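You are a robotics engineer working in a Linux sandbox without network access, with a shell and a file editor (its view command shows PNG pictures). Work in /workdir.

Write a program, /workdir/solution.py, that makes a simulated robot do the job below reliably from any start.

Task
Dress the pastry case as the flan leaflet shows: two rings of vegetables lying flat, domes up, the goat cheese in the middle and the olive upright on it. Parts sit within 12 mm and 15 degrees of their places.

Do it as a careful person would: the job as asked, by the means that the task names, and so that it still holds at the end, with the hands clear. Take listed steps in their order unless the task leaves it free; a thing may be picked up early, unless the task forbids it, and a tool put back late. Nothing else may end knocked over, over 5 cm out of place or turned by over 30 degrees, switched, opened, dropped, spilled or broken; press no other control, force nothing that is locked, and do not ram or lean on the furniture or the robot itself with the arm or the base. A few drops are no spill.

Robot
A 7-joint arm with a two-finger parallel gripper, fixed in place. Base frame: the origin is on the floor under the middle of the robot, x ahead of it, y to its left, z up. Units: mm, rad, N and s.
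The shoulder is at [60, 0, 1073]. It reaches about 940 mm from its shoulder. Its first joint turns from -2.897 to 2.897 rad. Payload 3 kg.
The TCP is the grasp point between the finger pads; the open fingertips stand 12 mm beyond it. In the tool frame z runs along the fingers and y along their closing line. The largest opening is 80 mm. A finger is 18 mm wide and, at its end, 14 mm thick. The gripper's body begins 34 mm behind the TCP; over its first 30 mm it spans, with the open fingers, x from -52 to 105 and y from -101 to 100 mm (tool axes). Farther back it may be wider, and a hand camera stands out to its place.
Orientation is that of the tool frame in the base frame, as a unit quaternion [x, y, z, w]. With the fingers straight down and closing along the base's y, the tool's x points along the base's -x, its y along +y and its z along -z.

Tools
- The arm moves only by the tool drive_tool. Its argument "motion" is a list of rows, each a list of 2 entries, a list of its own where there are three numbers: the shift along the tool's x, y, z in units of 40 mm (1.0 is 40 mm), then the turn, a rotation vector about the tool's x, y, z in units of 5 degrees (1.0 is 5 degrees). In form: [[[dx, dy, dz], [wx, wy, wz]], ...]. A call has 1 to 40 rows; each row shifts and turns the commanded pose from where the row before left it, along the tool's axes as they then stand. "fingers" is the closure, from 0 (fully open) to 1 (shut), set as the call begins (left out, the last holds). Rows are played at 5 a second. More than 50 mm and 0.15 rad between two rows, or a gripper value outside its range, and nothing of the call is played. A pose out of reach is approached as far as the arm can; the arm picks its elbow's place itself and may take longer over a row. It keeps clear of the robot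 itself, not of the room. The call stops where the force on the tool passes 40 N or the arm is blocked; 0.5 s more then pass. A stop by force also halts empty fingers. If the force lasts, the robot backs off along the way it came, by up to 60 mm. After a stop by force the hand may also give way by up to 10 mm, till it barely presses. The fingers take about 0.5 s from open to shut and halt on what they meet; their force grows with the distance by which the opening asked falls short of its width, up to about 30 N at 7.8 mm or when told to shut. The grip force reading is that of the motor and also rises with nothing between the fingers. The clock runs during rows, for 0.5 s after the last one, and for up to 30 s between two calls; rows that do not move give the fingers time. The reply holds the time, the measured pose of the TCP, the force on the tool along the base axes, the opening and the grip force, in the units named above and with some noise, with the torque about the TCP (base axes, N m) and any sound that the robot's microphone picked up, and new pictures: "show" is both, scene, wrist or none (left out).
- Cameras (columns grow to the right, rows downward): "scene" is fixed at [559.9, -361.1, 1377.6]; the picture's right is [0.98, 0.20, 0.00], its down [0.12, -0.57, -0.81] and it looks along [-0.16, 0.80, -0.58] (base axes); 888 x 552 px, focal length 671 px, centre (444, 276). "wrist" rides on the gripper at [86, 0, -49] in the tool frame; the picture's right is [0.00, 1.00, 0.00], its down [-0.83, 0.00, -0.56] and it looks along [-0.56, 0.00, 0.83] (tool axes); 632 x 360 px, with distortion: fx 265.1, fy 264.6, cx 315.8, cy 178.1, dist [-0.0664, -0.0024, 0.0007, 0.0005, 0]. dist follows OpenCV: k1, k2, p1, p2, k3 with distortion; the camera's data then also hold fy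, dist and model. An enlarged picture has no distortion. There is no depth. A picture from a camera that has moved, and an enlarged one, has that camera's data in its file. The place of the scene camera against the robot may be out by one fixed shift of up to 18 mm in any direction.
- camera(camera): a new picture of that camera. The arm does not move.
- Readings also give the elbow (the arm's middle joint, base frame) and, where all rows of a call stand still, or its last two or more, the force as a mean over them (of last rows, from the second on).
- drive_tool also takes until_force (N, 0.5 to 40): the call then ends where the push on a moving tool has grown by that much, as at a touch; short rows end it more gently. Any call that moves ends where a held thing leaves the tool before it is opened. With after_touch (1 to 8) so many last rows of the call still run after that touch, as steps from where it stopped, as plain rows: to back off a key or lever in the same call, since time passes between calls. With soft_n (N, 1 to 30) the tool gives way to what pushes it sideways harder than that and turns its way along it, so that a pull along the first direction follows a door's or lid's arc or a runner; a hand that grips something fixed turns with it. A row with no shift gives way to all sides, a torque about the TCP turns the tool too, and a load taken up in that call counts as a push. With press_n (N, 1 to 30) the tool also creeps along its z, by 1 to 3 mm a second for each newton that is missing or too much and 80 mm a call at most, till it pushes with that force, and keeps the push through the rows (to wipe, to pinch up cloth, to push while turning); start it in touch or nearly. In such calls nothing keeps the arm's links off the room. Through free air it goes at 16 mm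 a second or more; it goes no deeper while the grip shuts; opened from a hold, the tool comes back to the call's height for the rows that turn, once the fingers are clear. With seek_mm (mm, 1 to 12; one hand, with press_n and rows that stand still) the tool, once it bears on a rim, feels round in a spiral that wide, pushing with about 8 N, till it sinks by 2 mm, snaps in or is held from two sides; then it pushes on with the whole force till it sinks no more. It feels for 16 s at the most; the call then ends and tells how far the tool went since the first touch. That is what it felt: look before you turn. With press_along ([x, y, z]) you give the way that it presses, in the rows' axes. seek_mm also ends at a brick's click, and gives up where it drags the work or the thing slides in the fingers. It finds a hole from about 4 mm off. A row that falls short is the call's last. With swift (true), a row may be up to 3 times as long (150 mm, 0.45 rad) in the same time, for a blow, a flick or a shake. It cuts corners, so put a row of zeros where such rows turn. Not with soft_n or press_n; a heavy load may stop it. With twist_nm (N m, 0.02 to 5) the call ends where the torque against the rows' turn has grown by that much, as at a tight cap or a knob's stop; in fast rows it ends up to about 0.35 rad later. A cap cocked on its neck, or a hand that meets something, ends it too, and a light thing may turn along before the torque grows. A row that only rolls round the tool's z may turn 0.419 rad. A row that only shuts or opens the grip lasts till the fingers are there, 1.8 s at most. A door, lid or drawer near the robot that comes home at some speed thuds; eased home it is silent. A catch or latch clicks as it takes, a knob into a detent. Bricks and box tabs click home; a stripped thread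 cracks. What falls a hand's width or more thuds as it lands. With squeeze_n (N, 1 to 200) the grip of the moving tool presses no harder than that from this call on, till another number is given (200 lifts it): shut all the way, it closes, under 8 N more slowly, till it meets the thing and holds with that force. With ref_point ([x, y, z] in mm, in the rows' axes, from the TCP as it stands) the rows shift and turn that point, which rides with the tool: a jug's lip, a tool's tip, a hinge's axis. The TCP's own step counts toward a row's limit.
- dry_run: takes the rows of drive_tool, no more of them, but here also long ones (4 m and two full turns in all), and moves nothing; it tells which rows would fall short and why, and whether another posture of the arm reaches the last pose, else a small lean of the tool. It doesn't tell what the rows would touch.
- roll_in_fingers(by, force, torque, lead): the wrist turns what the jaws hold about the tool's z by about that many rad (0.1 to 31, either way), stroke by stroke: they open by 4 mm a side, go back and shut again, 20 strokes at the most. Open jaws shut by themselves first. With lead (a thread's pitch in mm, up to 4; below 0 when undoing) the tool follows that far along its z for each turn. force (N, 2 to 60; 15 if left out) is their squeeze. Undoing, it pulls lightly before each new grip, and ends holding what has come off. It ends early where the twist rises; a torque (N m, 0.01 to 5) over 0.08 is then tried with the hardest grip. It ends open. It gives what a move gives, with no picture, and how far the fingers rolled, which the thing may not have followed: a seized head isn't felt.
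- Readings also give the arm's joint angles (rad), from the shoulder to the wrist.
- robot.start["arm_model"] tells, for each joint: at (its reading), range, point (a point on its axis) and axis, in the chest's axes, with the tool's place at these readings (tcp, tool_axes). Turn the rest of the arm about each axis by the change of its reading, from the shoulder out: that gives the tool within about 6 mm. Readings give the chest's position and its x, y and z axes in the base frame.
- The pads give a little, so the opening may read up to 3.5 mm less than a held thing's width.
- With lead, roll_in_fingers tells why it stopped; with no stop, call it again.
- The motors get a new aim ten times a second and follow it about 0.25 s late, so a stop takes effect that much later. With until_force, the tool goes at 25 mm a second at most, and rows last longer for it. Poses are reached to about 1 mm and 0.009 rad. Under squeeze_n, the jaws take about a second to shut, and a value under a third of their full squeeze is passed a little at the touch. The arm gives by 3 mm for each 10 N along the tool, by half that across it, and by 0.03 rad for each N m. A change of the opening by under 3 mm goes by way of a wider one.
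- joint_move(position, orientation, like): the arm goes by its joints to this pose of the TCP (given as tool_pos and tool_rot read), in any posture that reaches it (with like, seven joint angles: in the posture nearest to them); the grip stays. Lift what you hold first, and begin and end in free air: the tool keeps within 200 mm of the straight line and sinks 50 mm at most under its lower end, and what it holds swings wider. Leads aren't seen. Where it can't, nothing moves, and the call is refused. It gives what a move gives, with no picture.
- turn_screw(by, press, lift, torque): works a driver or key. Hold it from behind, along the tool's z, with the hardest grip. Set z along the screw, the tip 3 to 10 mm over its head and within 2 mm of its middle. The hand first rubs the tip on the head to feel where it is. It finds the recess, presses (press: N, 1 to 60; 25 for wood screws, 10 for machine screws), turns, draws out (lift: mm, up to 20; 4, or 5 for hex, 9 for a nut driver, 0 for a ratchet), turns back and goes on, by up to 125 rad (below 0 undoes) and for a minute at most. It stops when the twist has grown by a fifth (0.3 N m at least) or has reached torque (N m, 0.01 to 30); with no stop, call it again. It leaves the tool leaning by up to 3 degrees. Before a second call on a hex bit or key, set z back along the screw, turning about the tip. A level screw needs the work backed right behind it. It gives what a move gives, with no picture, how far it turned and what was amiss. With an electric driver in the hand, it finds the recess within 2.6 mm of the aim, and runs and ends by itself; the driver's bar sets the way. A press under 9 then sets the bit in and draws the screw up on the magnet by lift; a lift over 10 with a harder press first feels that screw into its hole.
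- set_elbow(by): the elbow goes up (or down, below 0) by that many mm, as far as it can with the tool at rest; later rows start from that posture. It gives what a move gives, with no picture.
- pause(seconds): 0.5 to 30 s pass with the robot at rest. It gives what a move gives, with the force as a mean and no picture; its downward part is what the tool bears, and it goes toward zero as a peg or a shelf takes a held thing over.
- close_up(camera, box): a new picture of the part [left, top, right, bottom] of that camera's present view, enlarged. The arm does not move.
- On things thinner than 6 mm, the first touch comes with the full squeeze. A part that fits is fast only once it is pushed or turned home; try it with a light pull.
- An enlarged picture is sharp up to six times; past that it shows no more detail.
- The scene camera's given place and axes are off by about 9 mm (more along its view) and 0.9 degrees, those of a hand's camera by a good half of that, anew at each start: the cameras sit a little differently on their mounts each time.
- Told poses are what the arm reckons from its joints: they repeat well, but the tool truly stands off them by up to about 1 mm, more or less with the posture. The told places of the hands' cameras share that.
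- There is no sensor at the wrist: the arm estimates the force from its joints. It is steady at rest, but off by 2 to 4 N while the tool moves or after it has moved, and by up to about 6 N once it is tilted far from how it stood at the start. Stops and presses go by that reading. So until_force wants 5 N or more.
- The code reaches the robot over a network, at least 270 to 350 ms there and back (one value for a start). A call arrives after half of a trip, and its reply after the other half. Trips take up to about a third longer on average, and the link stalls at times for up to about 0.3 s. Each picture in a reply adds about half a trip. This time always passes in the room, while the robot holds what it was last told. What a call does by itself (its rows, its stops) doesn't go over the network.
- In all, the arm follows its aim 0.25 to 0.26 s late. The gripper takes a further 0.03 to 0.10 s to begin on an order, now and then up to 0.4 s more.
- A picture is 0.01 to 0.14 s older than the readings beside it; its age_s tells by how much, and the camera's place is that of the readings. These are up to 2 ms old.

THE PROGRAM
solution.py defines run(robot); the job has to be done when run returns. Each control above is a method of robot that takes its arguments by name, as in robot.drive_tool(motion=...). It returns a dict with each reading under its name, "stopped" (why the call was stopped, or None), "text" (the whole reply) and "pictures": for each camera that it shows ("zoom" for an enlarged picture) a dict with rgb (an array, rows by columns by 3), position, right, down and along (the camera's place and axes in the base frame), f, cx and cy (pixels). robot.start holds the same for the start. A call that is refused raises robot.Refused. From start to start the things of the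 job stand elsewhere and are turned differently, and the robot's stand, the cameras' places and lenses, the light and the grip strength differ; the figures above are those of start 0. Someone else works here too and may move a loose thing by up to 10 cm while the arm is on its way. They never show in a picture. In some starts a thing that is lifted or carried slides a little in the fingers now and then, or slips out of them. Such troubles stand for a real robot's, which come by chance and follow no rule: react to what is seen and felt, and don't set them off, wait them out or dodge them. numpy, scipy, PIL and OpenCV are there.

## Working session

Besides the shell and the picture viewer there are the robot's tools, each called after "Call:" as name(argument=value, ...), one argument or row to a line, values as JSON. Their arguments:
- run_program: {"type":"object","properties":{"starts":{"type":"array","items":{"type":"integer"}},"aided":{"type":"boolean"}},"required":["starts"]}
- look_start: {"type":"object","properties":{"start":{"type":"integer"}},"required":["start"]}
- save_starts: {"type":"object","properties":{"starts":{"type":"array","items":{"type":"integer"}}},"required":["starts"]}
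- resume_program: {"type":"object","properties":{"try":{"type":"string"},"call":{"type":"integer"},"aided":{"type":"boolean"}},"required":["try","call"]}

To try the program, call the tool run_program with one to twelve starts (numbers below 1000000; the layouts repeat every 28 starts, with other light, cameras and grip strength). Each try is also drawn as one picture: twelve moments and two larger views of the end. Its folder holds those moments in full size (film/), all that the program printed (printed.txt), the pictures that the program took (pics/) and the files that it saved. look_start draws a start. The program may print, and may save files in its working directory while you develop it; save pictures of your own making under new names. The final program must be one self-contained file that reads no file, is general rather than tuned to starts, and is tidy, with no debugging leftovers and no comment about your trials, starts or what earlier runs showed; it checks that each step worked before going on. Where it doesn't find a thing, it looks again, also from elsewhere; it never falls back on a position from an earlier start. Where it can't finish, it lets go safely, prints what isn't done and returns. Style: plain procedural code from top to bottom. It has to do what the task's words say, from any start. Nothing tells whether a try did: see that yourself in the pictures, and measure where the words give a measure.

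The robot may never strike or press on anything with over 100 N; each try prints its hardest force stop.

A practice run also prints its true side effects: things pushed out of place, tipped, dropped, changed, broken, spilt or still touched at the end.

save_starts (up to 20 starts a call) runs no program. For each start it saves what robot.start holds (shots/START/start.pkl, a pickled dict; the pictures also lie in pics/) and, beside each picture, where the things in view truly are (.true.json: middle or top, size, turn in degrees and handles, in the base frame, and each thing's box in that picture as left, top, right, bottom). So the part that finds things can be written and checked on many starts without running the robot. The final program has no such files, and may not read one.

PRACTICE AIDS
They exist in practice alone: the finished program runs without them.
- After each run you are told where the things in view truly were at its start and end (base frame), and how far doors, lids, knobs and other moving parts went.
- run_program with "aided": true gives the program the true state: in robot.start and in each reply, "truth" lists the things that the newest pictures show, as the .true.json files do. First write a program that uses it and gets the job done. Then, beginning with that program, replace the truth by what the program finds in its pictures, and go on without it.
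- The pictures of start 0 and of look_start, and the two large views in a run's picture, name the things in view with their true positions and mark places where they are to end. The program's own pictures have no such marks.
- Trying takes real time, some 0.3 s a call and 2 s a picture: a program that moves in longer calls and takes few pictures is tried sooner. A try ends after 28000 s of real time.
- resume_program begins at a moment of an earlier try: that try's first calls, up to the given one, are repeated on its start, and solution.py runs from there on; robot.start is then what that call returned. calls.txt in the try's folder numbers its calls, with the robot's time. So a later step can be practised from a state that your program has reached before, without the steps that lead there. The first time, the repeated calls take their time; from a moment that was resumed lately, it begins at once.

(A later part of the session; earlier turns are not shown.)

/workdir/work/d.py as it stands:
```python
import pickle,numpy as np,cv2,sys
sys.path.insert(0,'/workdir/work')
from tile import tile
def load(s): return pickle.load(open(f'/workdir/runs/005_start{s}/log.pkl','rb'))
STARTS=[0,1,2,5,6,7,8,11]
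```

```bash
cd /workdir/work && cat p3_cal.py p4_room.py p5_parts.py
```

```text
# ---------------------------------------------------------------- the hand camera's mount

def plane(centre, angle, half, step):
    """A level grid of points round the centre; its columns run along the heading."""
    u, v = np.meshgrid(np.arange(-half[0], half[0] + step / 2, step), np.arange(-half[1], half[1] + step / 2, step))
    return centre + u[..., None] * heading(angle) + v[..., None] * heading(angle + np.pi / 2)


def speckle(view, grid, keep):
    """The fine dark pattern that the camera sees on a grid with 0.5 mm steps."""
    rgb, seen = sample(view, grid)
    grey = np.log(rgb[..., 1] + 10)
    fine = cv2.GaussianBlur(grey, (0, 0), 4.0) - cv2.GaussianBlur(grey, (0, 0), 1.3)
    return np.clip(fine, 0, 0.04) * ndimage.binary_erosion(seen, iterations=8) * keep


def sighting(view, spot):
    """A camera's told place and axes, and its line of sight to the spot in its own axes."""
    return np.vstack([*view["told"], view["axes"] @ (spot - view["place"])])


def match_patches(views, centre, reach):
    """Pairs of sightings of the same patch of the filling, each with its height over the filling."""
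    grid = plane(centre, 0.0, (150, 150), 0.5)
    maps = [speckle(view, grid, length(grid - centre) < 105).astype(np.float32) for view in views]
    size, span = (70 if reach > 10 else 44), int(reach * 2)
    pairs = []
    for i, j in zip(*np.triu_indices(len(views), 1)):
        for row, col in zip(*combinations((190, 300, 410), (190, 300, 410))):
            patch = maps[i][row - size:row + size + 1, col - size:col + size + 1]
            area = maps[j][row - size - span:row + size + span + 1, col - size - span:col + size + span + 1]
            if patch.std() < 1e-4 or area.std() < 1e-4:
                continue
            score = cv2.matchTemplate(area, patch, cv2.TM_CCOEFF_NORMED)
            y, x = np.unravel_index(score.argmax(), score.shape)
            if score[y, x] < (0.25 if reach > 10 else 0.45) or not (0 < x < 2 * span and 0 < y < 2 * span):
                continue
            shift = [k - span + (c - a) / (2 * (2 * b - a - c) + 1e-9)
                     for k, (a, b, c) in ((x, score[y, x - 1:x + 2]), (y, score[y - 1:y + 2, x]))]
            pairs.append((sighting(views[i], grid[row, col]),
                          sighting(views[j], grid[row, col] + 0.5 * np.append(shift, 0)), 0.0))
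    return pairs


def match_parts(views, things, filling):
    """Pairs of sightings of the same flat-lying part, each with its height over the filling."""
    pairs = []
    for thing in things:
        fits = [(view, fit([view], thing, [5, 3, 2], LEVEL)) for view in views if in_sight(view, thing)]
        seen = [sighting(view, found["centre"]) for view, found in fits if found["score"] > 0.5]
        pairs += [(a, b, thing["centre"][2] - filling) for skip in (1, 3) for a, b in zip(seen, seen[skip:])]
    return pairs


def solve_mount(pairs, guess, scale):
    """The mount's error and the filling's height that make paired sightings meet; also how many then do."""
    first, second, heights = map(np.array, zip(*pairs))

    def landing(x, seen):
        start = seen[:, 0] + x[:3] @ seen[:, 1:4]
        way = np.einsum("ni,nij->nj", seen[:, 4] @ turn(x[3:6]).T, seen[:, 1:4])
        return (start + way * ((x[6] + heights - start[:, 2]) / way[:, 2])[:, None])[:, :2]

    def misfit(x):
        return np.append(landing(x, first) - landing(x, second), x[:6] / ([10.0] * 3 + [0.01] * 3))

    for softness in (4 * scale, scale):
        guess = optimize.least_squares(misfit, guess, loss="cauchy", f_scale=softness,
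                                       x_scale=[1, 1, 1, 0.003, 0.003, 0.003, 1]).x
    return guess, np.sum(length(landing(guess, first) - landing(guess, second)) < 2.0)


def calibrate(views, centre):
    """The mount's error with the filling's height, and the sightings that show it; None where they disagree."""
    guess = np.append(np.zeros(6), centre[2])
    for reach in (32, 12, 5, 4):
        for view in views:
            aim_view(view, guess[:6])
        pairs = match_patches(views, np.append(centre[:2], guess[6]), reach)
        if len(pairs) < 12:
            return None
        guess, meeting = solve_mount(pairs, guess, max(reach / 8, 1.0))
    return (guess, pairs) if meeting >= 30 else None


# ---------------------------------------------------------------- the case, the board and the leaflet

def mosaic(views, grid, kind):
    """The likeness to a kind on a grid, as a mean over the views that see each point."""
    total, count = np.zeros(grid.shape[:2]), np.zeros(grid.shape[:2])
    for view in views:
        rgb, seen = sample(view, grid)
        total += likeness(kind, rgb) * seen
        count += seen
    return (total / np.maximum(count, 1)).astype(np.float32)


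def spot_case(views, around, half, heights):
    """The yellow disc of the case's size that stands out best, and how well it does."""
    radius = np.hypot(*np.mgrid[-160:161:5, -160:161:5])
    inner, outer = (radius > 100) & (radius < 130), (radius > 138) & (radius < 160)
    core = radius <= 100
    kernel = 0.8 * inner / inner.sum() + 0.2 * core / core.sum() - outer / outer.sum()
    best = (0.0, None)
    for height in heights:
        grid = plane(np.append(around[:2], height), 0.0, (half, half), 5.0)
        score = cv2.filter2D(mosaic(views, grid, "case"), -1, kernel, borderType=cv2.BORDER_CONSTANT)
        if score.max() > best[0]:
            best = (score.max(), grid[np.unravel_index(score.argmax(), score.shape)])
    return best


def spun(image, angle):
    """A map as it looks in axes turned by the angle about its middle."""
    rows, columns = image.shape
    matrix = cv2.getRotationMatrix2D(((columns - 1) / 2, (rows - 1) / 2), np.degrees(angle), 1.0)
    return cv2.warpAffine(image, matrix, (columns, rows))


def edge_pair(profile, step, apart):
    """A rising edge before the middle and a falling one after it, so far apart: strength and both places."""
    at = (np.arange(len(profile)) - (len(profile) - 1) / 2) * step
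    gap = at[None] - at[:, None]
    score = (profile[:, None] - profile[None]) * ((abs(gap - apart) < 4 + 0.025 * apart) & (at[:, None] < 0) & (at[None] > 0))
    i, j = np.unravel_index(score.argmax(), score.shape)
    return score[i, j], at[i], at[j]


def find_board(views, centre, angle, swings, step):
    """The board as a rectangle of paler wood round the centre; its angle is that of its long sides."""
    grid = plane(centre, angle, (640, 400), step)
    slopes, count = np.zeros((2,) + grid.shape[:2], np.float32), np.zeros(grid.shape[:2])
    for view in views:
        rgb, seen = sample(view, grid)
        wood = ndimage.binary_erosion(seen & (likeness("wood", rgb) > 0.5), iterations=int(5 / step + 0.5))
        pale = cv2.GaussianBlur(np.log(rgb[..., 2] + 6), (0, 0), 1.0)
        slopes += np.clip(np.array(np.gradient(pale)) / step, -0.02, 0.02) * wood
        count += wood
    slopes = (slopes / np.maximum(count, 1)).astype(np.float32)
    trials = [(*edge_pair(spun(slopes[0] * np.cos(s) - slopes[1] * np.sin(s), s).sum(axis=1), step, BOARD_SIZE[1]), s)
              for s in swings]
    strength, front, back, swing = max(trials)
    band = slice(int((400 + front + 10) / step), int((400 + back - 10) / step))
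    lengthwise = spun(slopes[1] * np.cos(swing) + slopes[0] * np.sin(swing), swing)[band].sum(axis=0)
    _, left, right = edge_pair(lengthwise, step, BOARD_SIZE[0])
    angle += swing
    axes = np.array([heading(angle), heading(angle + np.pi / 2), UP])
    return {"centre": centre + np.array([left + right, front + back, 0]) / 2 @ axes, "angle": angle, "axes": axes,
            "half": np.array([right - left, back - front]) / 2, "score": strength * step / (right - left)}


def find_leaflet(views, board):
    """The middle of the leaflet's foot and its direction: a long edge from wood to paper behind the board."""
    centre = board["centre"] + (board["half"][1] + 170) * board["axes"][1] - BOARD_THICKNESS * UP
    maps = [mosaic(views, plane(centre, board["angle"], (520, 220), 4.0), kind) for kind in ("wood", "paper")]
    strip = np.repeat([1.0, 0.0], 5)[:, None] * np.ones(int(LEAFLET_WIDTH / 4))
    best = {"score": -1.0}
    for swing in np.radians(np.arange(-35, 36)):
        wood, paper = (cv2.filter2D(spun(image, swing), -1, kernel / strip.sum(), borderType=cv2.BORDER_CONSTANT)
                       for image, kernel in zip(maps, (strip, 1 - strip)))
        score = wood * paper
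        if score.max() > best["score"]:
            grid = plane(centre, board["angle"] + swing, (520, 220), 4.0)
            best = {"score": score.max(), "foot": grid[np.unravel_index(score.argmax(), score.shape)],
                    "angle": board["angle"] + swing}
    return best


def ground(job, points, slack=0.0):
    """The height of the table, the board or the filling under each point; slack widens the board."""
    board, case = job["board"], job["case"]["centre"]
    on_board = np.all(abs((points - board["centre"]) @ board["axes"][:2].T) < board["half"] + slack, axis=-1)
    return np.where(length((points - case)[..., :2]) < CASE_WALL[-1, 0], case[2] - RIM_OVER_FILLING,
                    board["centre"][2] - BOARD_THICKNESS * ~on_board)


# ---------------------------------------------------------------- finding the parts

# The share of its outline that a well-seen part shows.
SURE = {"tomato": 0.72, "courgette": 0.72, "aubergine": 0.66, "onion": 0.66, "mushroom": 0.75, "cheese": 0.6,
        "olive": 0.65}


def tilt(thing):
    """The angle by which a part is off lying flat or standing upright."""
    return np.arccos(np.clip(thing["axis"][2] if thing["kind"] in DOMES else abs(thing["axis"][2]), -1, 1))


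def flat_at(kind, spot, height):
    return part(kind, np.append(spot[:2], height + HEIGHT[kind] / 2))


def supports(job, kind, spot):
    """The heights of the level surfaces on which a part near this spot may stand."""
    heights = set(ground(job, spot + 10 * heading(np.arange(8) * np.pi / 4)).tolist())
    if kind == "olive":
        heights.update(thing["centre"][2] + HEIGHT["cheese"] / 2 for thing in job["things"]
                       if thing["kind"] == "cheese" and length((thing["centre"] - spot)[:2]) < 25)
    return sorted(heights)


def resting_poses(job, kind, spot):
    """The usual poses of a part near this spot: flat, or leaning on an edge of the board."""
    board = job["board"]
    poses = [flat_at(kind, spot, height) for height in supports(job, kind, spot)]
    offset = (spot - board["centre"]) @ board["axes"][:2].T
    for i in np.flatnonzero(abs(abs(offset) - board["half"] - 10) < 25):
        outward = board["axes"][i] * np.sign(offset[i])
        poses.append(part(kind, np.append(spot[:2], board["centre"][2] + HEIGHT[kind] / 2 - 4), unit(UP + outward / 2)))
    return poses


def fallen_poses(job, kind, spot):
    """The poses of a part near this spot that has rolled over or lies propped on something."""
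    heights = supports(job, kind, spot)
    ways = heading(job["board"]["angle"] + np.arange(6) * np.pi / 3)
    if kind in DOMES:
        poses = [dict(flat_at(kind, spot, height), axis=-UP) for height in heights]
    else:
        poses = [part(kind, np.append(spot[:2], height + RADIUS[kind]), way)
                 for height in heights for way in heading(job["board"]["angle"] + np.arange(6) * np.pi / 6)]
    if kind != "olive":
        poses += [part(kind, np.append(spot[:2], heights[-1] + 19), unit(UP + 0.8 * way)) for way in ways]
    return poses


def best_fit(views, poses, reach):
    """The best of the fits that start from these poses."""
    rough = sorted((fit(views, start, [reach, (reach + 6) / 2, 6, 4, 3], LEVEL) for start in poses),
                   key=lambda found: -found["score"])
    if rough[0]["score"] < 0.1:
        return rough[0]
    return max((fit(views, start, [6, 4, 3, 2.5, 2, 2], FREE) for start in rough[:3]), key=lambda found: found["score"])


def settle(job, views, thing):
    """Set a fitted part exactly flat on its surface where that agrees with the pictures about as well."""
    flat = max((fit(views, flat_at(thing["kind"], thing["centre"], height), [4, 2.5, 2, 2], LEVEL)
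                for height in supports(job, thing["kind"], thing["centre"])), key=lambda found: found["score"])
    allowance = 0.02 if tilt(thing) > 0.3 else 0.08
    return flat if flat["score"] > thing["score"] - allowance else thing


def locate(job, views, kind, spot, known=()):
    """The best fit of a part of this kind near the spot."""
    found = best_fit(views, resting_poses(job, kind, spot) + list(known), 8 if known else 18)
    if 0.25 < found["score"] < SURE[kind] or (kind == "olive" and found["score"] > 0.25):
        fallen = best_fit(views, fallen_poses(job, kind, found["centre"]), 8)
        if fallen["score"] > found["score"] + 0.02:
            found = fallen
    return settle(job, views, found) if found["score"] > 0.25 else found


def candidates(job, views, kind, centre, half):
    """Spots where the colours suggest a part of this kind, the likeliest first."""
    grid = plane(centre, job["board"]["angle"], half, 2.0)
    grid[..., 2] = ground(job, grid) + 10
    total, count = np.zeros(grid.shape[:2], np.float32), np.zeros(grid.shape[:2], np.float32)
    for view in views:
        rgb, seen = sample(view, grid)
        signal = (shades(rgb) @ CONTRAST[kind]).astype(np.float32)
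        signal[~seen] = signal.max()
        standing_out = cv2.morphologyEx(signal, cv2.MORPH_TOPHAT, np.ones((int(RADIUS[kind]) + 14,) * 2))
        total += ramp(standing_out, 0.15, 0.4) * likeness(kind, rgb) * seen
        count += seen
    colour = total / np.maximum(count, 1)
    response = cv2.GaussianBlur(colour, (0, 0), RADIUS[kind] / 3) - cv2.GaussianBlur(colour, (0, 0), RADIUS[kind])
    peaks = (response == ndimage.maximum_filter(response, 11)) & (response > 0.03)
    return grid[peaks][np.argsort(-response[peaks])][:3 * COUNT[kind] + 6]


def take_stock(job, views, centre, half):
    """Replace what is known of the parts in a region by what these views show."""
    def inside(thing):
        return np.all(abs((thing["centre"] - centre) @ job["board"]["axes"][:2].T) < half)

    shown = [thing for thing in job["things"] if inside(thing) and any(in_sight(view, thing) for view in views)]
    found = [locate(job, views, thing["kind"], thing["centre"], [thing]) for thing in shown]
    kept = without(job["things"], *shown)
    sure = kept + [thing for thing in found if thing["score"] > SURE[thing["kind"]] - 0.1]
    for kind in COUNT:
        for spot in candidates(job, views, kind, centre, np.add(half, 20)):
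            if not any(length((thing["centre"] - spot)[:2]) < RADIUS[thing["kind"]] + 5
                       and (thing["kind"], kind) != ("cheese", "olive") for thing in sure):
                found.append(locate(job, views, kind, spot))
    for thing in sorted(found, key=lambda thing: -thing["score"]):
        missing = sum(other["kind"] == thing["kind"] for other in kept) < COUNT[thing["kind"]]
        if (thing["score"] > SURE[thing["kind"]] - (0.25 if missing else 0.0)
                and not any(overlap(thing, other) for other in kept)):
            kept.append(thing)
    job["things"] = kept


def without(things, *others):
    return [thing for thing in things if not any(thing is other for other in others)]


def nearest(job, kind, spot, within):
    """The known part of this kind that is nearest to the spot, if there is one within that distance."""
    near = [thing for thing in job["things"] if thing["kind"] == kind and length(thing["centre"] - spot) < within]
    return min(near, key=lambda thing: length(thing["centre"] - spot), default=None)
```

```bash
cd /workdir/work && cat p6_arm.py p7_plan.py
```

```text
# ---------------------------------------------------------------- the hand and its room to move

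def hand(yaw, pitch=0.0):
    """Tool axes as columns: the camera looks out along yaw, and pitch swings it upward."""
    yaw, pitch = np.broadcast_arrays(yaw, pitch)
    return Rotation.from_euler("ZY", np.stack([yaw, pitch + np.pi], -1)).as_matrix()


def lean_and_yaw(tcp, frame):
    """The hand's lean from straight down, its yaw, and the last joint's turn from the middle of its range."""
    lean = unit(np.cross(-UP, frame[..., 2])) * angle_between(-UP, frame[..., 2])[..., None]
    middle = bearing(tcp - SHOULDER) + np.pi / 4
    twist = wrap(bearing(Rotation.from_rotvec(-lean).apply(-frame[..., 0])) - middle)
    return lean, middle + twist, twist


def wrist(tcp, frame):
    """The centres of the arm's last two joints."""
    last = tcp - 207 * frame[..., 2]
    return last, last + 88 * unit(np.cross(frame[..., 2], np.cross(SHOULDER - last, frame[..., 2])))


def strain(tcp, frame):
    """0 for an easy pose, rising to 1 at the limit of the arm's reach or of its last joint."""
    stretch = ramp(length(wrist(tcp, frame)[1] - SHOULDER), 680, 712)
    return np.maximum(stretch, ramp(abs(lean_and_yaw(tcp, frame)[2]), 2.1, 2.55))


def hand_points(tcp, frame, width):
    """Points on the hand for each of several poses, and the room that each point needs."""
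    tips = [(x, y, z) for z, xs in ((12, (-5.5, 0, 5.5)), (10.5, (-8, 8)), (7, (-9, -4, 4, 9)), (1, (-9, 0, 9)))
            for x in xs for y in (0, 5, 10, 15)]
    shanks = [(x, y, z) for z, ys in ((-6, (0, 15)), (-15, (8, 21)), (-24, (14, 26))) for x in (-9, 9) for y in ys]
    fingers = np.array(tips + shanks, float)
    body = [(x, y, -37) for x in (-20, 20) for y in np.linspace(-101, 101, 11)]
    body += [(x, y, z) for x, z in ((-27, -100), (27, -100)) for y in (-101, 101)]
    body += [(x, y, z) for x, z in ((-54, -46), (-54, -85), (98, -49), (113, -71), (76, -64)) for y in (-14, 0, 14)]
    spread = np.broadcast_to(width, len(tcp))[:, None, None] / 2 * np.array([0, 1, 0])
    local = np.concatenate([fingers + spread, (fingers + spread) * [1, -1, 1], body + 0 * spread], axis=1)
    joints = np.stack([tcp - 125 * frame[..., 2], *wrist(tcp, frame)], axis=1)
    points = np.concatenate([tcp[:, None] + local @ frame.transpose(0, 2, 1), joints], axis=1)
    return points, np.concatenate([np.zeros(2 * len(fingers)), np.full(len(body), 2.0), [48, 62, 66]])


def upright_distance(job, points):
    """Distance from the leaflet and from whatever may stand beyond the table's ends."""
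    board, leaflet = job["board"], job["leaflet"]
    distance = board["half"][0] + 200 - abs((points - board["centre"]) @ board["axes"][0])
    offset = points - leaflet["foot"]
    face = UP * np.sin(LEAFLET_LEAN) - heading(leaflet["angle"] + np.pi / 2) * np.cos(LEAFLET_LEAN)
    beside = abs(offset @ heading(leaflet["angle"])) - LEAFLET_WIDTH / 2 - 20
    return np.minimum(distance, np.max([offset @ face, beside, offset[..., 2] - 275], axis=0) - 12)


def clearance(job, points, needs, things, most):
    """For each set of points, the least height over the ground and the least gap to anything else, up to most."""
    needs = np.broadcast_to(needs, points.shape[:2])
    over = points[..., 2] - ground(job, points, 4.0) - needs
    gap = np.minimum(upright_distance(job, points) - needs, most)
    low = over < most + 45
    spots = points[low]
    if len(spots):
        nearest = solid_distance(spots, job["case"]["centre"], UP, CASE_WALL)
        for thing in things:
            close = np.all(abs(spots[:, :2] - thing["centre"][:2]) < 25 + most + needs[low, None], axis=1)
            nearest[close] = np.minimum(nearest[close], thing_distance(spots[close], thing))
        gap[low] = np.minimum(gap[low], nearest - needs[low])
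    return over.min(axis=1), gap.min(axis=1)


# ---------------------------------------------------------------- moving

def pose(job):
    return np.array(job["reading"]["tool_pos"], float), Rotation.from_quat(job["reading"]["tool_rot"]).as_matrix()


def path(poses, step):
    """Poses in small steps through the given ones, never turning the last joint across its stop."""
    places, frames = [poses[0][0]], [poses[0][1]]
    for start, end in zip(poses, poses[1:]):
        (lean, yaw, _), (next_lean, next_yaw, _) = lean_and_yaw(*start), lean_and_yaw(*end)
        rows = max(length(end[0] - start[0]) / step, np.hypot(length(next_lean - lean), next_yaw - yaw) / 0.125)
        for t in np.linspace(0, 1, int(np.ceil(rows - 1e-6)) + 1)[1:]:
            places.append(start[0] + t * (end[0] - start[0]))
            frames.append(turn(lean + t * (next_lean - lean)) @ hand(yaw + t * (next_yaw - yaw)))
    return np.array(places), np.array(frames)


def drive(job, poses, step=45.0, **options):
    """Move through the poses; tell whether the hand arrived."""
    places, frames = path([pose(job)] + poses, step)
    if len(places) == 1:
        return True
    shifts = np.einsum("nij,ni->nj", frames[:-1], np.diff(places, axis=0)) / 40
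    turns = Rotation.from_matrix(frames[:-1].transpose(0, 2, 1) @ frames[1:]).as_rotvec(degrees=True) / 5
    rows = np.stack([shifts, turns], axis=1).tolist() + [STILL]
    for first in range(0, len(rows), 40):
        job["reading"] = job["robot"].drive_tool(motion=rows[first:first + 40], **options)
        if job["reading"]["stopped"]:
            break
    tcp, frame = pose(job)
    note("drive", len(rows), tcp - places[-1], job["reading"]["stopped"]) if job["reading"]["stopped"] or length(tcp - places[-1]) > 2 else 0  #D
    return length(tcp - places[-1]) < 3.0 and Rotation.from_matrix(frame.T @ frames[-1]).magnitude() < 0.04


def set_fingers(job, width, **options):
    job["reading"] = job["robot"].drive_tool(motion=[STILL] * 2, fingers=float(np.clip(1 - width / 80, 0, 1)), **options)


def travel(job, tcp, frame, level=None):
    """Rise to a level above the things, cross over by a way that clears the leaflet, and sink to the pose."""
    start, now = pose(job)
    if level is None:
        level = job["board"]["centre"][2] + 75
    ends = [(np.append(place[:2], max(place[2], level)), axes) for place, axes in ((start, now), (tcp, frame))]
    routes = []
    for back, up in ((0, 0), (0, 30), (50, 0), (100, 20), (160, 60), (220, 150)):
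        detour = [(place - back * heading(bearing(place)) + up * UP, axes) for place, axes in ends]
        route = [ends[0], *(detour if back or up else ()), ends[1]]
        places, frames = path(route, 20.0)
        points, needs = hand_points(places, frames, job["reading"]["width"])
        room = np.min(clearance(job, points, needs, job["things"], 8.0))
        overreach = np.any(strain(places, frames)[1:-1] >= 1)
        routes.append((min(room, 6.0) - 3 * overreach - (back + up) / 200, route))
        if routes[-1][0] >= 6.0:
            break
    return drive(job, max(routes, key=lambda entry: entry[0])[1] + [(tcp, frame)])


def snap(job):
    """A view from the hand camera."""
    picture = job["robot"].camera(camera="wrist")["pictures"]["wrist"]
    frame = Rotation.from_matrix(np.array([picture["right"], picture["down"], picture["along"]]).T @ CAMERA_AXES).as_matrix()
    view = make_view(picture, (picture["position"] - frame @ CAMERA_AT, frame), job["reading"]["width"])
    aim_view(view, job["mount"])
    if "leaflet" in job:
        view["job"] = job
    return view


def look(job, spot, height, yaw, slant=0.0, pitch=0.0):
    """View a spot from this height, as nearly as the arm can with this yaw, pitch and slant of the sight line."""
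    yaws, pitches, aims = combinations(yaw + np.arange(-12, 12) * np.pi / 12, pitch + np.arange(-4, 5) * 0.15,
                                       np.arange(0.2, 0.7, 0.075))
    frames = hand(yaws, pitches)
    sight = heading(yaws) * np.sin(aims - pitches)[:, None] - UP * np.cos(aims - pitches)[:, None]
    places = spot + sight * height / sight[:, 2:] - frames @ CAMERA_AT
    cost = (0.5 * abs(wrap(yaws - yaw)) + abs(pitches - pitch) + 1.5 * abs(aims - pitches - slant)
            + 0.5 * strain(places, frames) + 9 * (strain(places, frames) > 0.8))
    room = np.min(clearance(job, *hand_points(places, frames, 80.0), job["things"], 20.0), axis=0)
    best = np.argmin(cost - room / 4)
    travel(job, places[best], frames[best])
    return snap(job)


# ---------------------------------------------------------------- choosing how to grip and how to set down

def yaw_change(job, places, frames):
    return abs(lean_and_yaw(places, frames)[1] - lean_and_yaw(*pose(job))[1])


def grips(thing):
    """Ways to take a part between the pads: tool axes, the point on the pads' middle line, its width there, a cost."""
    kind, axis = thing["kind"], thing["axis"]
    lying = kind not in DOMES and tilt(thing) > 1.0
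    frames, pads, spans, costs = [], [], [], []
    for top in (axis, -axis) if lying else (axis * np.sign(axis[2]),):
        spins, pitches = combinations(bearing(top) + np.radians(np.arange(0, 360, 180 if lying else 7.5)),
                                      np.radians(np.arange(-60, 61, 2.5) if lying else np.arange(-48, 49, 8)))
        height = 8.0 if kind in DOMES else HEIGHT[kind] / 2 if lying else 11.5
        frames.append(turn(unit(np.cross(UP, top)) * angle_between(UP, top)) @ hand(spins, pitches))
        pads.append(np.tile(thing["centre"] + top * (height - HEIGHT[kind] / 2), (len(spins), 1)))
        spans.append(np.full(len(spins), 2 * RADIUS[kind]))
        costs.append(abs(pitches) * np.where(pitches < 0, 11.0, 8.0))
    if lying:
        yaws, pitches = combinations(bearing(axis) + np.array([-0.5, 0.5]) * np.pi, np.radians(np.arange(-40, 41, 10)))
        frames.append(hand(yaws, pitches))
        pads.append(np.tile(thing["centre"], (len(yaws), 1)))
        spans.append(np.full(len(yaws), HEIGHT[kind]))
        costs.append(14.0 + 5 * abs(pitches))
    return map(np.concatenate, (frames, pads, spans, costs))


def plan_grip(job, thing, like=None):
    """The best pose and opening for taking the part, or None; like is a pose to keep near to."""
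    frames, pads, spans, costs = grips(thing)
    index, depths, gaps = combinations(np.arange(len(frames)), (2.0, 3.5, 5.0), (6.0, 3.5, 1.8))
    depths = depths + (0.0 if thing["kind"] in DOMES else 1.0)
    frames, spans, costs = frames[index], spans[index], costs[index]
    places = pads[index] - (FINGERTIP - depths)[:, None] * frames[..., 2]
    effort = strain(places, frames)
    costs += 3 * effort + 4 * abs(frames[:, 2, 1]) - 0.8 * gaps + 0.3 * yaw_change(job, places, frames)
    costs += 0.5 * abs(depths - (5.0 if thing["kind"] in DOMES else 6.0 if thing["kind"] == "olive" else 3.0))
    for place, frame, penalty in job["failed"] + ([(*like, -1.5)] if like else []):
        costs += penalty * (length(places - place) < 25) * (np.einsum("nij,ij->n", frames, frame) > 2.9)
    able = np.flatnonzero((effort < 1) & (frames[:, 2, 2] < -0.5))
    if not len(able):
        return None
    places, frames, spans, gaps, costs = (column[able] for column in (places, frames, spans, gaps, costs))
    over, gap = clearance(job, *hand_points(places, frames, spans + 2 * gaps), without(job["things"], thing), 6.0)
    costs += 3 * np.maximum(2.8 - over, 0) + 1.2 * (6.0 - gap) + 3 * np.maximum(2.0 - gap, 0)
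    costs[(over < 1.2) | (gap < -1.0)] = np.inf
    best = costs.argmin()
    if np.isinf(costs[best]):
        return None
    note("grip", show(thing), "cost %.1f over %.1f gap %.1f open %.1f" % (costs[best], over[best], gap[best], gaps[best]), show_pose(places[best], frames[best]))  #D
    return {"pose": (places[best], frames[best]), "span": spans[best], "width": spans[best] + 2 * gaps[best]}


def plan_release(job, held, spot, leeway, slant):
    """The best pose for setting the held part down on the spot, within leeway of it and slant of flat."""
    kind, axis = held["kind"], held["axis"] * -np.sign(held["axis"][2] + 1e-9)
    flat = 0.0 if abs(axis[1]) > 0.7 else np.arctan2(axis[0], -axis[2])
    eased = np.unique(np.minimum(np.radians(np.arange(0, slant + 1, 3)), abs(flat)))
    steps = np.arange(-3, 4) * leeway / 3 if leeway else [0.0]
    yaws, slants, along, aside = combinations(np.radians(np.arange(0, 360, 5)), eased, steps, steps)
    frames = hand(yaws, flat - np.sign(flat) * slants)
    upness = abs((frames @ axis)[:, 2:])
    sag = np.max(PROFILE[kind][:, 0] * np.sqrt(1 - np.minimum(upness, 1) ** 2)
                 - (PROFILE[kind][:, 1] - HEIGHT[kind] / 2) * upness, axis=1)
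    centres = spot + np.c_[along, aside, sag + 0.6]
    places = centres - frames @ held["centre"]
    effort, miss = strain(places, frames), np.hypot(along, aside)
    able = np.flatnonzero((effort < 1) & (miss <= 1.05 * leeway))
    if not len(able):
        return None
    places, frames, centres, slants, effort, miss = (c[able] for c in (places, frames, centres, slants, effort, miss))
    width = max(job["reading"]["width"] + 3.6, held["span"] + (8.0 if kind == "olive" else 2.4))
    beside = [thing for thing in job["things"] if thing["centre"][2] > spot[2] - 5]
    over, gap = clearance(job, *hand_points(places, frames, width), beside, 5.0)
    rim = centres[:, None] + RADIUS[kind] * heading(np.arange(24) * np.pi / 12) - (HEIGHT[kind] / 2 - 2) * UP
    room = clearance(job, rim, 0.0, beside, 3.0)[1]
    lift = np.maximum(2.0 - over, 0)
    costs = (0.3 * miss + 0.03 * miss ** 2 - 1.0 * gap - 1.5 * np.minimum(gap, 2.5) - 1.2 * room + 14 * slants
             + 1.5 * lift + 2 * effort + 0.25 * yaw_change(job, places, frames))
    best = costs.argmin()
    note("release", "cost %.1f gap %.1f room %.1f miss %.1f lift %.1f flat %.0f slant %.0f" % (costs[best], gap[best], room[best], miss[best], lift[best], np.degrees(flat), np.degrees(slants[best])), show_pose(places[best], frames[best]))  #D
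    return {"pose": (places[best] + lift[best] * UP, frames[best]), "width": width, "cost": costs[best],
            "gap": min(gap[best], room[best]), "lift": lift[best], "foot": centres[best] * [1, 1, 0] + spot[2] * UP}


def plan_parking(job, held):
    """Where to lay the held part on the board so that it can be gripped afresh."""
    board = job["board"]
    spots = plane(board["centre"], board["angle"], board["half"] - 50, 20.0).reshape(-1, 3)
    room = np.min([length((spots - job["case"]["centre"])[:, :2]) - 137]
                  + [length((spots - thing["centre"])[:, :2]) - 20 for thing in job["things"]], axis=0)
    merit = (np.minimum(room, 130 if held["kind"] == "olive" else 70) - 0.05 * length(spots - pose(job)[0])
             - 0.4 * np.maximum(abs(length(spots[:, :2] - SHOULDER[:2]) - 560) - 90, 0))
    plans = [plan_release(job, held, spot, 0.0, 18 if held["kind"] == "olive" else 36)
             for spot in spots[np.argsort(-merit)[:16:3]]]
    return min(filter(None, plans), key=lambda plan: round(plan["cost"]), default=None)
```

```bash
cd /workdir/work && cat p8_main.py x_debug.py lib.py; ls /workdir /workdir/runs
```

```text
# ---------------------------------------------------------------- getting to know the table

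def rough_case(job):
    """Find the case roughly with the scene camera, or else by sweeping the hand camera round."""
    heights = np.arange(600, 920, 20)
    best = spot_case([make_view(job["robot"].start["pictures"]["scene"])], np.zeros(3), 1100, heights)
    tcp, frame = pose(job)
    level = max(tcp[2], SHOULDER[2] + 30)
    drive(job, [(np.append(tcp[:2], level), frame)], fingers=0.0)
    for angle in bearing(tcp) + np.array([0.0, 0.6, -0.6, 1.2, -1.2]):
        if best[0] > 0.75:
            break
        drive(job, [(heading(angle) * 480 + level * UP, hand(angle, 0.2))])
        views = [snap(job), make_view(job["robot"].camera(camera="scene")["pictures"]["scene"])]
        best = max([best] + [spot_case([view], np.zeros(3), 1100, heights) for view in views], key=lambda b: b[0])
    return best[1] if best[0] > 0.45 else None


def overview(job, centre, swing):
    """Four views of the table from well above everything on it."""
    out = bearing(centre) + swing
    views = []
    for along, back, yaw, pitch in ((0, -80, 0.0, 0.3), (-170, -80, 0.15, 0.25), (0, 40, 0.0, 0.0), (170, -80, -0.15, 0.25)):
        frame = hand(out + yaw, pitch)
        tcp = centre + back * heading(out) + along * heading(out - np.pi / 2) + 330 * UP
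        while strain(tcp, frame) > 0.5 and length(tcp[:2]) > 300:
            tcp -= 10 * heading(bearing(tcp))
        drive(job, [(tcp, frame)])
        views.append(snap(job))
    return views


def map_table(job, views, filling):
    """Settle the case, the board and the leaflet; tell whether all three were seen."""
    job["case"] = fit(views, part("case", filling + RIM_OVER_FILLING * UP), [25, 12, 6, 4], LEVEL)
    centre = job["case"]["centre"] - (RIM_OVER_FILLING + FILLING_OVER_BOARD) * UP
    board = find_board(views, centre, bearing(centre) - np.pi / 2, np.radians(np.arange(-45, 46)), 4.0)
    job["board"] = find_board(views, board["centre"], board["angle"], np.radians(np.arange(-1.5, 1.6, 0.25)), 1.5)
    job["leaflet"] = find_leaflet(views, job["board"])
    note("table", show(job["case"]), job["board"]["centre"], job["board"]["half"] * 2, "%.2f %.3f leaflet %.2f" % (np.degrees(job["board"]["angle"]), job["board"]["score"], job["leaflet"]["score"]))  #D
    return job["board"]["score"] > 0.012 and job["leaflet"]["score"] > 0.3


def facing(job):
    """The direction in which someone at the table faces it."""
    return job["board"]["angle"] + np.pi / 2


def survey(job, swing=0.0):
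    """Views that cover the board and the table round it."""
    board = job["board"]
    return [look(job, board["centre"] + np.array([along, back, 0]) @ board["axes"], 260, facing(job) + yaw + swing, 0.3, 0.1)
            for along, back, yaw in ((-350, -100, 1.4), (-330, 110, 0.4), (-110, 170, 0.0), (110, 170, 0.0), (350, 110, -0.4),
                                     (370, -100, -1.2), (220, -170, 0.0), (0, -170, 0.0), (-220, -170, 0.0))]


def take_full_stock(job, views):
    board = job["board"]
    take_stock(job, views, board["centre"] + 35 * board["axes"][1], board["half"] + [110, 80])
    note("stock", *map(show, sorted(job["things"], key=lambda t: t["kind"])))  #D


def get_bearings(job):
    """Find the case, the board and the leaflet, calibrate the hand camera and list the parts."""
    for swing in (0.0, 0.3, -0.3):
        centre = rough_case(job)
        if centre is None:
            return False
        high = overview(job, centre, swing)
        centre = spot_case(high, centre, 250, centre[2] + np.arange(-90, 60, 8))[1]
        if centre is None or not map_table(job, high, centre - 20 * UP):
            continue
        for retry in (0.0, 0.2):
            filling = job["case"]["centre"] - RIM_OVER_FILLING * UP
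            close = [look(job, filling, height, facing(job) + yaw + retry, slant, pitch) for height, yaw, slant, pitch in
                     ((300, 0.0, 0.0, 0.3), (140, -1.4, 0.5, 0.0), (170, -0.5, -0.2, 0.45), (230, 0.4, 0.65, -0.2), (140, 1.6, 0.5, 0.0))]
            calibration = calibrate(close, filling)
            if calibration:
                break
            find_case(job)
        else:
            continue
        solution, pairs = calibration
        set_mount(job, high + close, solution)
        views = survey(job)
        take_full_stock(job, views)
        flat = [thing for thing in job["things"] if tilt(thing) < 0.01]
        solution = solve_mount(pairs + match_parts(high + close + views, flat, solution[6]), solution, 1.0)[0]
        set_mount(job, high + close + views, solution)
        take_full_stock(job, views)
        check_case(job)
        return True
    return False


def set_mount(job, views, solution):
    """Adopt a solution for the camera's mount and the filling's height."""
    job["mount"] = solution[:6]
    note("mount", solution[:3], solution[3:6] * 1000, solution[6:])  #D
    for view in views:
        aim_view(view, job["mount"])
    map_table(job, views, np.append(job["case"]["centre"][:2], solution[6]))


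def find_case(job):
    """Look down on the case and follow it if it has moved; return the last view."""
    for height, swing in ((250, 0.0), (330, 0.5), (330, -0.8)):
        case = job["case"]
        view = look(job, case["centre"] - RIM_OVER_FILLING * UP, height, lean_and_yaw(*pose(job))[1] + swing, 0.17, 0.3)
        found = fit([view], case, [8, 5, 4], LEVEL)
        if found["score"] < 0.5:
            spot = spot_case([view], case["centre"], 320, case["centre"][2:])[1]
            found = fit([view], case if spot is None else part("case", spot), [25, 12, 6, 4], LEVEL)
        shift = found["centre"] - case["centre"]
        note("case", show(found), shift)  #D
        if found["score"] > 0.35:
            job["case"] = dict(found, centre=case["centre"] + shift * (0.3 if length(shift) < 3 else 1.0))
            if length(shift) < 10:
                break
            for thing in job["things"]:
                if length(thing["centre"] - case["centre"]) < CASE_WALL[0, 0]:
                    thing["centre"] = thing["centre"] + shift
    return view


def check_case(job, views=()):
    """Look at the case and at what lies in it; small differences from what is known are averaged."""
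    views = [find_case(job), *views]
    before = list(job["things"])
    take_stock(job, views, job["case"]["centre"], (135, 135))
    for thing in without(job["things"], *before):
        for old in before:
            if length(thing["centre"] - old["centre"]) < 3 and max(tilt(thing), tilt(old)) < 0.01:
                thing["centre"] = 0.7 * old["centre"] + 0.3 * thing["centre"]
    note("in case", *[show(t) for t in without(job["things"], *before) if t["score"] < SURE[t["kind"]] - 0.1 or tilt(t) > 0.01], len(job["things"]))  #D


def search_round(job, spot):
    """Look about a spot from three sides for parts that have moved."""
    spot = np.append(spot[:2], ground(job, spot))
    check_case(job)
    take_stock(job, [look(job, spot, 240, facing(job) + yaw, 0.3, 0.15) for yaw in (-1.0, 0.3, 1.6)], spot, (160, 160))
    note("searched", spot, *[show(t) for t in job["things"] if length(t["centre"] - spot) < 200], len(job["things"]))  #D


# ---------------------------------------------------------------- moving one part

def case_unmoved(job, views):
    """Whether the rim, as far as these views show it, is where it is thought to be."""
    found = fit(views, job["case"], [4], LEVEL)
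    return found["score"] > 0.3 or sum(len(find_edges(view, job["case"], 4)[0]) for view in views) < 14


def holding(job, held):
    return held["span"] * 0.7 < job["reading"]["width"] < held["span"] + 5


def carry_level(job, held):
    """The height of the TCP at which the held part just clears the case and what lies in it."""
    return job["case"]["centre"][2] + 11 + abs(held["centre"][2]) + 0.5 * HEIGHT[held["kind"]] + (
        0.5 * RADIUS[held["kind"]] * max(abs(held["axis"][0]), length(pose(job)[1][:2, 2])))


def measure_held(job, view, held):
    """How the part sits between the pads, in the tool's frame, as the hand camera shows it."""
    tcp, frame = view["tool"]
    freedom = np.array([[*3 * frame[:, 0], 0, 0, 0], [*3 * frame[:, 2], 0, 0, 0], [0, 0, 0, *0.12 * frame[:, 1]]])
    expected = dict(held, centre=tcp + frame @ held["centre"], axis=frame @ held["axis"])
    agreement = fit([view], expected, [2], freedom)["score"]
    starts = [dict(expected, axis=turn(angle * frame[:, 1]) @ expected["axis"]) for angle in (0.0, -0.35, 0.35)]
    found = max((fit([view], start, [8, 5, 4, 3, 2, 2], freedom) for start in starts), key=lambda f: f["score"])
    seen = dict(found, centre=(found["centre"] - tcp) @ frame, axis=found["axis"] @ frame)
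    note("held %.2f -> %.2f" % (agreement, found["score"]), held["centre"], seen["centre"] - held["centre"], "turn %.0f" % np.degrees(np.cross(held["axis"], seen["axis"])[1]), "width", job["reading"]["width"])  #D
    return seen if found["score"] > max(agreement + 0.12, 0.35) else held


def approach(job, thing):
    """Look at the part from two sides and hover over it; the part as now seen and the grip for it, or None."""
    kind, spot = thing["kind"], thing["centre"]
    grip = plan_grip(job, thing)
    yaw = lean_and_yaw(*grip["pose"])[1] if grip else facing(job)
    side = yaw - np.sign(yaw - bearing(spot) - np.pi / 4) * 1.2
    views = [look(job, spot, 150, side + swing, slant, 0.1) for swing, slant in ((0.0, 0.45), (0.6, 0.1))[:1 + (kind == "olive")]]
    for _ in range(4):
        if not case_unmoved(job, views[-1:]):
            check_case(job)
            return None
        take_stock(job, views, spot, (75, 75))
        thing = nearest(job, kind, spot, 25)
        if thing is None:
            search_round(job, spot)
            return None
        hover = grip and grip.get("hover")
        grip = plan_grip(job, thing, grip and grip["pose"])
        if grip is None:
            return None
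        tcp, frame = grip["pose"]
        if hover and length(tcp + 55 * UP - hover[0]) < 12 and np.sum(frame * hover[1]) > 2.9:
            return thing, grip
        grip["hover"] = (tcp + 55 * UP, frame)
        if not travel(job, *grip["hover"]):
            job["failed"].append((tcp, frame, 10.0))
        views.append(snap(job))
    return None


def pick_up(job, thing, grip):
    """Grip the part and lift it; how it sits in the hand, or None if it is not there."""
    tcp, frame = grip["pose"]
    set_fingers(job, grip["width"])
    arrived = (drive(job, [(tcp - 16 * frame[:, 2] + 14 * UP, frame)], 20.0)
               and drive(job, [(tcp - 16 * frame[:, 2], frame), (tcp, frame)], 5.0, until_force=TOUCH))
    now, axes = pose(job)
    held = dict(thing, centre=(thing["centre"] - now) @ axes * [1, 0, 1], axis=thing["axis"] @ axes, span=grip["span"])
    held["axis"] = unit(held["axis"] * ([0, 1, 0] if abs(held["axis"][1]) > 0.7 else [1, 0, 1]))
    if arrived:
        set_fingers(job, 0.0, squeeze_n=SQUEEZE)
        note("shut", job["reading"]["width"], job["reading"]["grip_force"], job["reading"]["force"])  #D
    if not (arrived and holding(job, held)):
        job["failed"].append((tcp, frame, 4.0))
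        withdraw(job, grip["width"])
        return None
    job["things"] = without(job["things"], thing)
    drive(job, [(np.append(now[:2], max(carry_level(job, held), now[2] + 25)), axes)], 14.0)
    return measure_held(job, snap(job), held) if holding(job, held) else None


def withdraw(job, width):
    """Open the fingers this far, lift them clear and open them fully."""
    set_fingers(job, width)
    tcp, frame = pose(job)
    drive(job, [(tcp + 12 * UP, frame), (tcp + 42 * UP, frame)], 10.0)
    set_fingers(job, 80.0)


def set_down(job, held, choose):
    """Carry the held part to where choose plans it and let go; tell whether it got there in the hand."""
    plan = choose(held)
    for _ in range(4):
        if plan is None:
            break
        tcp, frame = plan["pose"]
        level = max(carry_level(job, held), tcp[2] + 12)
        arrived = travel(job, np.append(tcp[:2], level), frame, level)
        if not holding(job, held):
            return False
        view = snap(job)
        seen = measure_held(job, view, held)
        if not case_unmoved(job, [view]):
            check_case(job)
        elif seen is held and arrived:
            break
        held, plan = seen, choose(seen)
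    if not holding(job, held):
        return False
    if plan is None:
        tcp, frame = pose(job)
        plan = {"pose": (np.append(tcp[:2], ground(job, tcp) + 20), frame), "width": held["span"] + 4, "foot": None}
    drive(job, [plan["pose"]], 5.0, until_force=TOUCH)
    note("down", pose(job)[0] - plan["pose"][0], job["reading"]["force"], job["reading"]["width"])  #D
    if not holding(job, held):
        return False
    if plan["foot"] is not None:
        job["things"].append(flat_at(held["kind"], plan["foot"], plan["foot"][2]))
    withdraw(job, plan["width"])
    return True


# ---------------------------------------------------------------- the recipe

def places(job):
    """Every place in the leaflet's order: the kind, the spot under it, and the spot to aim for."""
    filling = job["case"]["centre"] - RIM_OVER_FILLING * UP
    result = []
    for kind, radius, angles in RECIPE:
        foot = filling + (HEIGHT["cheese"] * UP if kind == "olive" else 0.0)
        for way in heading(job["board"]["angle"] + np.radians(angles)):
            result.append((kind, foot + radius * way, foot + (radius + FINGER_ROOM.get(kind, 0.0)) * way))
    return result


def occupant(job, kind, foot):
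    """The part that sits properly at this place, if there is one."""
    thing = nearest(job, kind, foot + HEIGHT[kind] / 2 * UP, 9.5)
    return thing if thing and tilt(thing) < 0.17 else None


def fill_place(job, index, tries):
    """One attempt at bringing a part to the place with this number."""
    kind, _, aim = places(job)[index]
    settled = [occupant(job, *place[:2]) for place in places(job)]
    spare = [thing for thing in without(job["things"], *settled) if thing["kind"] == kind]
    if not spare or tries % 4 == 3:
        set_fingers(job, 80.0)
        check_case(job)
        take_full_stock(job, survey(job, 0.5 * (tries % 3 - 1)))
        return
    thing = min(spare, key=lambda thing: length(thing["centre"] - aim) * (length(thing["centre"] - aim) > 60) + 150 * sum(
        length(thing["centre"] - place) < 30 for place, _, _ in job["failed"]))
    chosen = approach(job, thing)
    if chosen is None:
        job["failed"].append((thing["centre"], np.eye(3), 0.0))
        return

    def choose(held):
        plan = plan_release(job, held, places(job)[index][2], 0.0 if kind == "olive" else 6.0, 9)
        square = abs(held["axis"][0]) < 0.12
        if plan and abs(held["axis"][1]) < 0.7 and plan["lift"] < 4 and plan["gap"] > (-1.5 if square else 2.0) and (
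                kind != "olive" or abs(held["axis"][0]) < 0.4):
            return plan
        return plan_parking(job, held)

    held = pick_up(job, *chosen)
    if held and set_down(job, held, choose):
        if length((pose(job)[0] - job["case"]["centre"])[:2]) < CASE_WALL[-1, 0]:
            check_case(job)
    else:
        spot = pose(job)[0]
        note("LOST OR MISSED", spot, job["reading"]["width"])  #D
        travel(job, spot + 30 * UP, pose(job)[1])
        set_fingers(job, 80.0)
        search_round(job, spot)


def dress(job):
    """Fill the places in order till a close look finds them all filled; return the numbers of those that are not."""
    tries = np.zeros(sum(COUNT.values()), int)
    checked = False
    while True:
        empty = [i for i, (kind, foot, _) in enumerate(places(job)) if occupant(job, kind, foot) is None]
        todo = [i for i in empty if tries[i] < 12]
        if todo:
            note("=== place", todo[0], places(job)[todo[0]][0], "try", tries[todo[0]], "clock", job["reading"]["clock"])  #D
            fill_place(job, todo[0], tries[todo[0]])
            tries[todo[0]] += 1
        elif checked:
            return empty
        else:
            check_case(job, [look(job, job["case"]["centre"], 160, facing(job) + yaw, 0.55) for yaw in (-1.0, 1.2)])
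            note("final", *["%s %.1f" % (show(occupant(job, k, f)), length((occupant(job, k, f)["centre"] - f)[:2])) for k, f, _ in places(job) if occupant(job, k, f)])  #D
        checked = not todo


def run(robot):
    job = {"robot": robot, "reading": robot.start, "mount": np.zeros(6), "things": [], "failed": []}
    if not get_bearings(job):
        print("Not done: the case, the board or the leaflet could not be made out; nothing was touched.")
        return
    empty = dress(job)
    centre = job["case"]["centre"]
    travel(job, centre - 180 * heading(facing(job)) + 260 * UP, hand(facing(job)))
    if empty:
        print("Not done: no part sits properly at the place of:", ", ".join(places(job)[i][0] for i in empty))
    else:
        print("The flan is dressed.")


import pickle, time, traceback
np.set_printoptions(precision=1, suppress=True, linewidth=250)
_S = {"out": None, "n": 0, "log": []}
def show(t): return "%s(%.0f,%.0f,%.1f|%d|%.2f)" % (t["kind"][:3], *t["centre"], np.degrees(tilt(t)), t["score"])
def show_pose(p, f):
    l, y, t = lean_and_yaw(p, f)
    return "yaw %.0f lean %.0f strain %.1f" % (np.degrees(y), np.degrees(length(l)), strain(p, f))
def note(*x): print("[%d]" % _S["n"], *x, file=_S["out"], flush=True)
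_run = run
class _Robot:
    def __init__(s, r): s.r = r; s.start = r.start; s.Refused = r.Refused
    def __getattr__(s, name):
        def call(**k):
            r = getattr(s.r, name)(**k); _S["n"] += 1
            _S["log"].append((name, k, dict(r, pictures={c: dict(p, rgb=None) for c, p in r.get("pictures", {}).items()})))
            return r
        return call
def run(robot):
    _S["out"] = open("out.txt", "w"); t0 = time.process_time()
    try: _run(_Robot(robot))
    finally:
        note("cpu", time.process_time() - t0)
        pickle.dump((robot.start, _S["log"]), open("log.pkl", "wb"))
import glob
for f in sorted(glob.glob('/workdir/work/p[0-9]_*.py')): exec(compile(open(f).read(),f,'exec'))
from d import *
CAMAX=np.array([[0,1,0],[-0.8269,0,-0.5625],[-0.5625,0,0.8269]])
def tool_of(pic,pos):
    Rc=np.array([pic['right'],pic['down'],pic['along']]); return np.array(pos,float),Rotation.from_matrix(Rc.T@CAMAX).as_matrix()
def kind_of(t):
    for k in list(COUNT)+['case']:
        if k in t['name']: return k
def draw(view,things,scale=1,box=None):
    im=cv2.resize(view['rgb'][...,::-1]*(0.6+0.4*view['free'][...,None]),None,fx=scale,fy=scale,interpolation=cv2.INTER_CUBIC).clip(0,255).astype('u1').copy()
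    for t in things:
        if not in_sight(view,t): continue
        p=(project(view,outline(view,t)[0])+.5)*scale-.5
        for q in p: cv2.circle(im,tuple(np.rint(q).astype(int)),0 if scale<2 else 1,(255,255,0),-1)
        q=(project(view,np.array([t['centre'],t['centre']+t['axis']*20]))+.5)*scale-.5
        cv2.line(im,tuple(np.rint(q[0]).astype(int)),tuple(np.rint(q[1]).astype(int)),(255,0,0),1)
    return im
def crop(view,t,n=220,w=70):
    c=project(view,t['centre']); s=n/(w/np.linalg.norm(t['centre']-view['place'])*view['focal'][0])
    M=np.array([[s,0,n/2-s*c[0]],[0,s,n/2-s*c[1]]])
    im=cv2.warpAffine(view['rgb'][...,::-1]*(0.6+0.4*view['free'][...,None]),M,(n,n),flags=cv2.INTER_CUBIC).clip(0,255).astype('u1').copy()
    p=project(view,outline(view,t)[0])*s+M[:,2]
    for q in p: cv2.circle(im,tuple(np.rint(q).astype(int)),1,(255,255,0),-1)
    cv2.putText(im,'%s %.2f %d z%.0f'%(t['kind'][:3],t['score'],np.degrees(angle_between(t['axis'],UP)),t['centre'][2]),(2,12),0,0.45,(255,255,255),1)
    return im
def crop_e(view,t,reach=3,n=220,w=70):
    im=crop(view,t,n,w)
    c=project(view,t['centre']); s=n/(w/np.linalg.norm(t['centre']-view['place'])*view['focal'][0])
    sp,o,f,st,_=find_edges(view,t,reach)
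    if len(sp):
        for q,k in zip((project(view,sp+o*f[:,None])-c)*s+n/2,st):
            if k>0.05: cv2.circle(im,tuple(np.rint(q).astype(int)),2 if k>.5 else 1,(0,255,255) if k>.5 else (255,0,255),-1)
    return im
np.set_printoptions(precision=2,suppress=True,linewidth=170)
DBG=[]
def stage1(s,run='009'):
    D=pickle.load(open(f'/workdir/runs/{run}_start{s}/log.pkl','rb')); job=D['job']; vs=[]; T={}
    import os
    if os.path.exists(f'mount{s}.pkl'): g=pickle.load(open(f'mount{s}.pkl','rb'))[1]; job['mount']=g[:6]; job['fill']=g[6]
    for tag,p,w,tr in D['log']:
        if tag=='find': continue
        fr=Rotation.from_matrix(np.array([p['right'],p['down'],p['along']]).T@CAMERA_AXES).as_matrix()
        v=make_view(p,(p['position']-fr@CAMERA_AT,fr),w); aim_view(v,job['mount']); v['tag']=tag; vs.append(v)
        for t in tr or []: T[tuple(t['centre'])]=t
    if 'fill' in job: map_table(job,vs,np.append(job['case']['centre'][:2],job['fill']))
    for v in vs: v['job']=job
    return job,vs,list(T.values())
S1=[0,3,4,6,8,9,10,12,13]
def note(*x):
    if VERBOSE: print(*x)
VERBOSE=False
def show(t): return "%s(%.0f,%.0f,%.1f|%d|%.2f)" % (t["kind"][:3], *t["centre"], np.degrees(tilt(t)), t["score"])
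def show_pose(p, f):
    l, y, t = lean_and_yaw(p, f)
    return "yaw %.0f lean %.0f strain %.1f" % (np.degrees(y), np.degrees(length(l)), strain(p, f))
/workdir:
pics
runs
shots
solution.py
start0
work

/workdir/runs:
002_start1
003_start0
004_start7
005_start0
005_start1
005_start11
005_start2
005_start5
005_start6
005_start7
005_start8
006_start1
007_start1
007_start11
007_start7
008_start6
009_start0
009_start10
009_start12
009_start13
009_start3
009_start4
009_start6
009_start8
009_start9
010_start6
```

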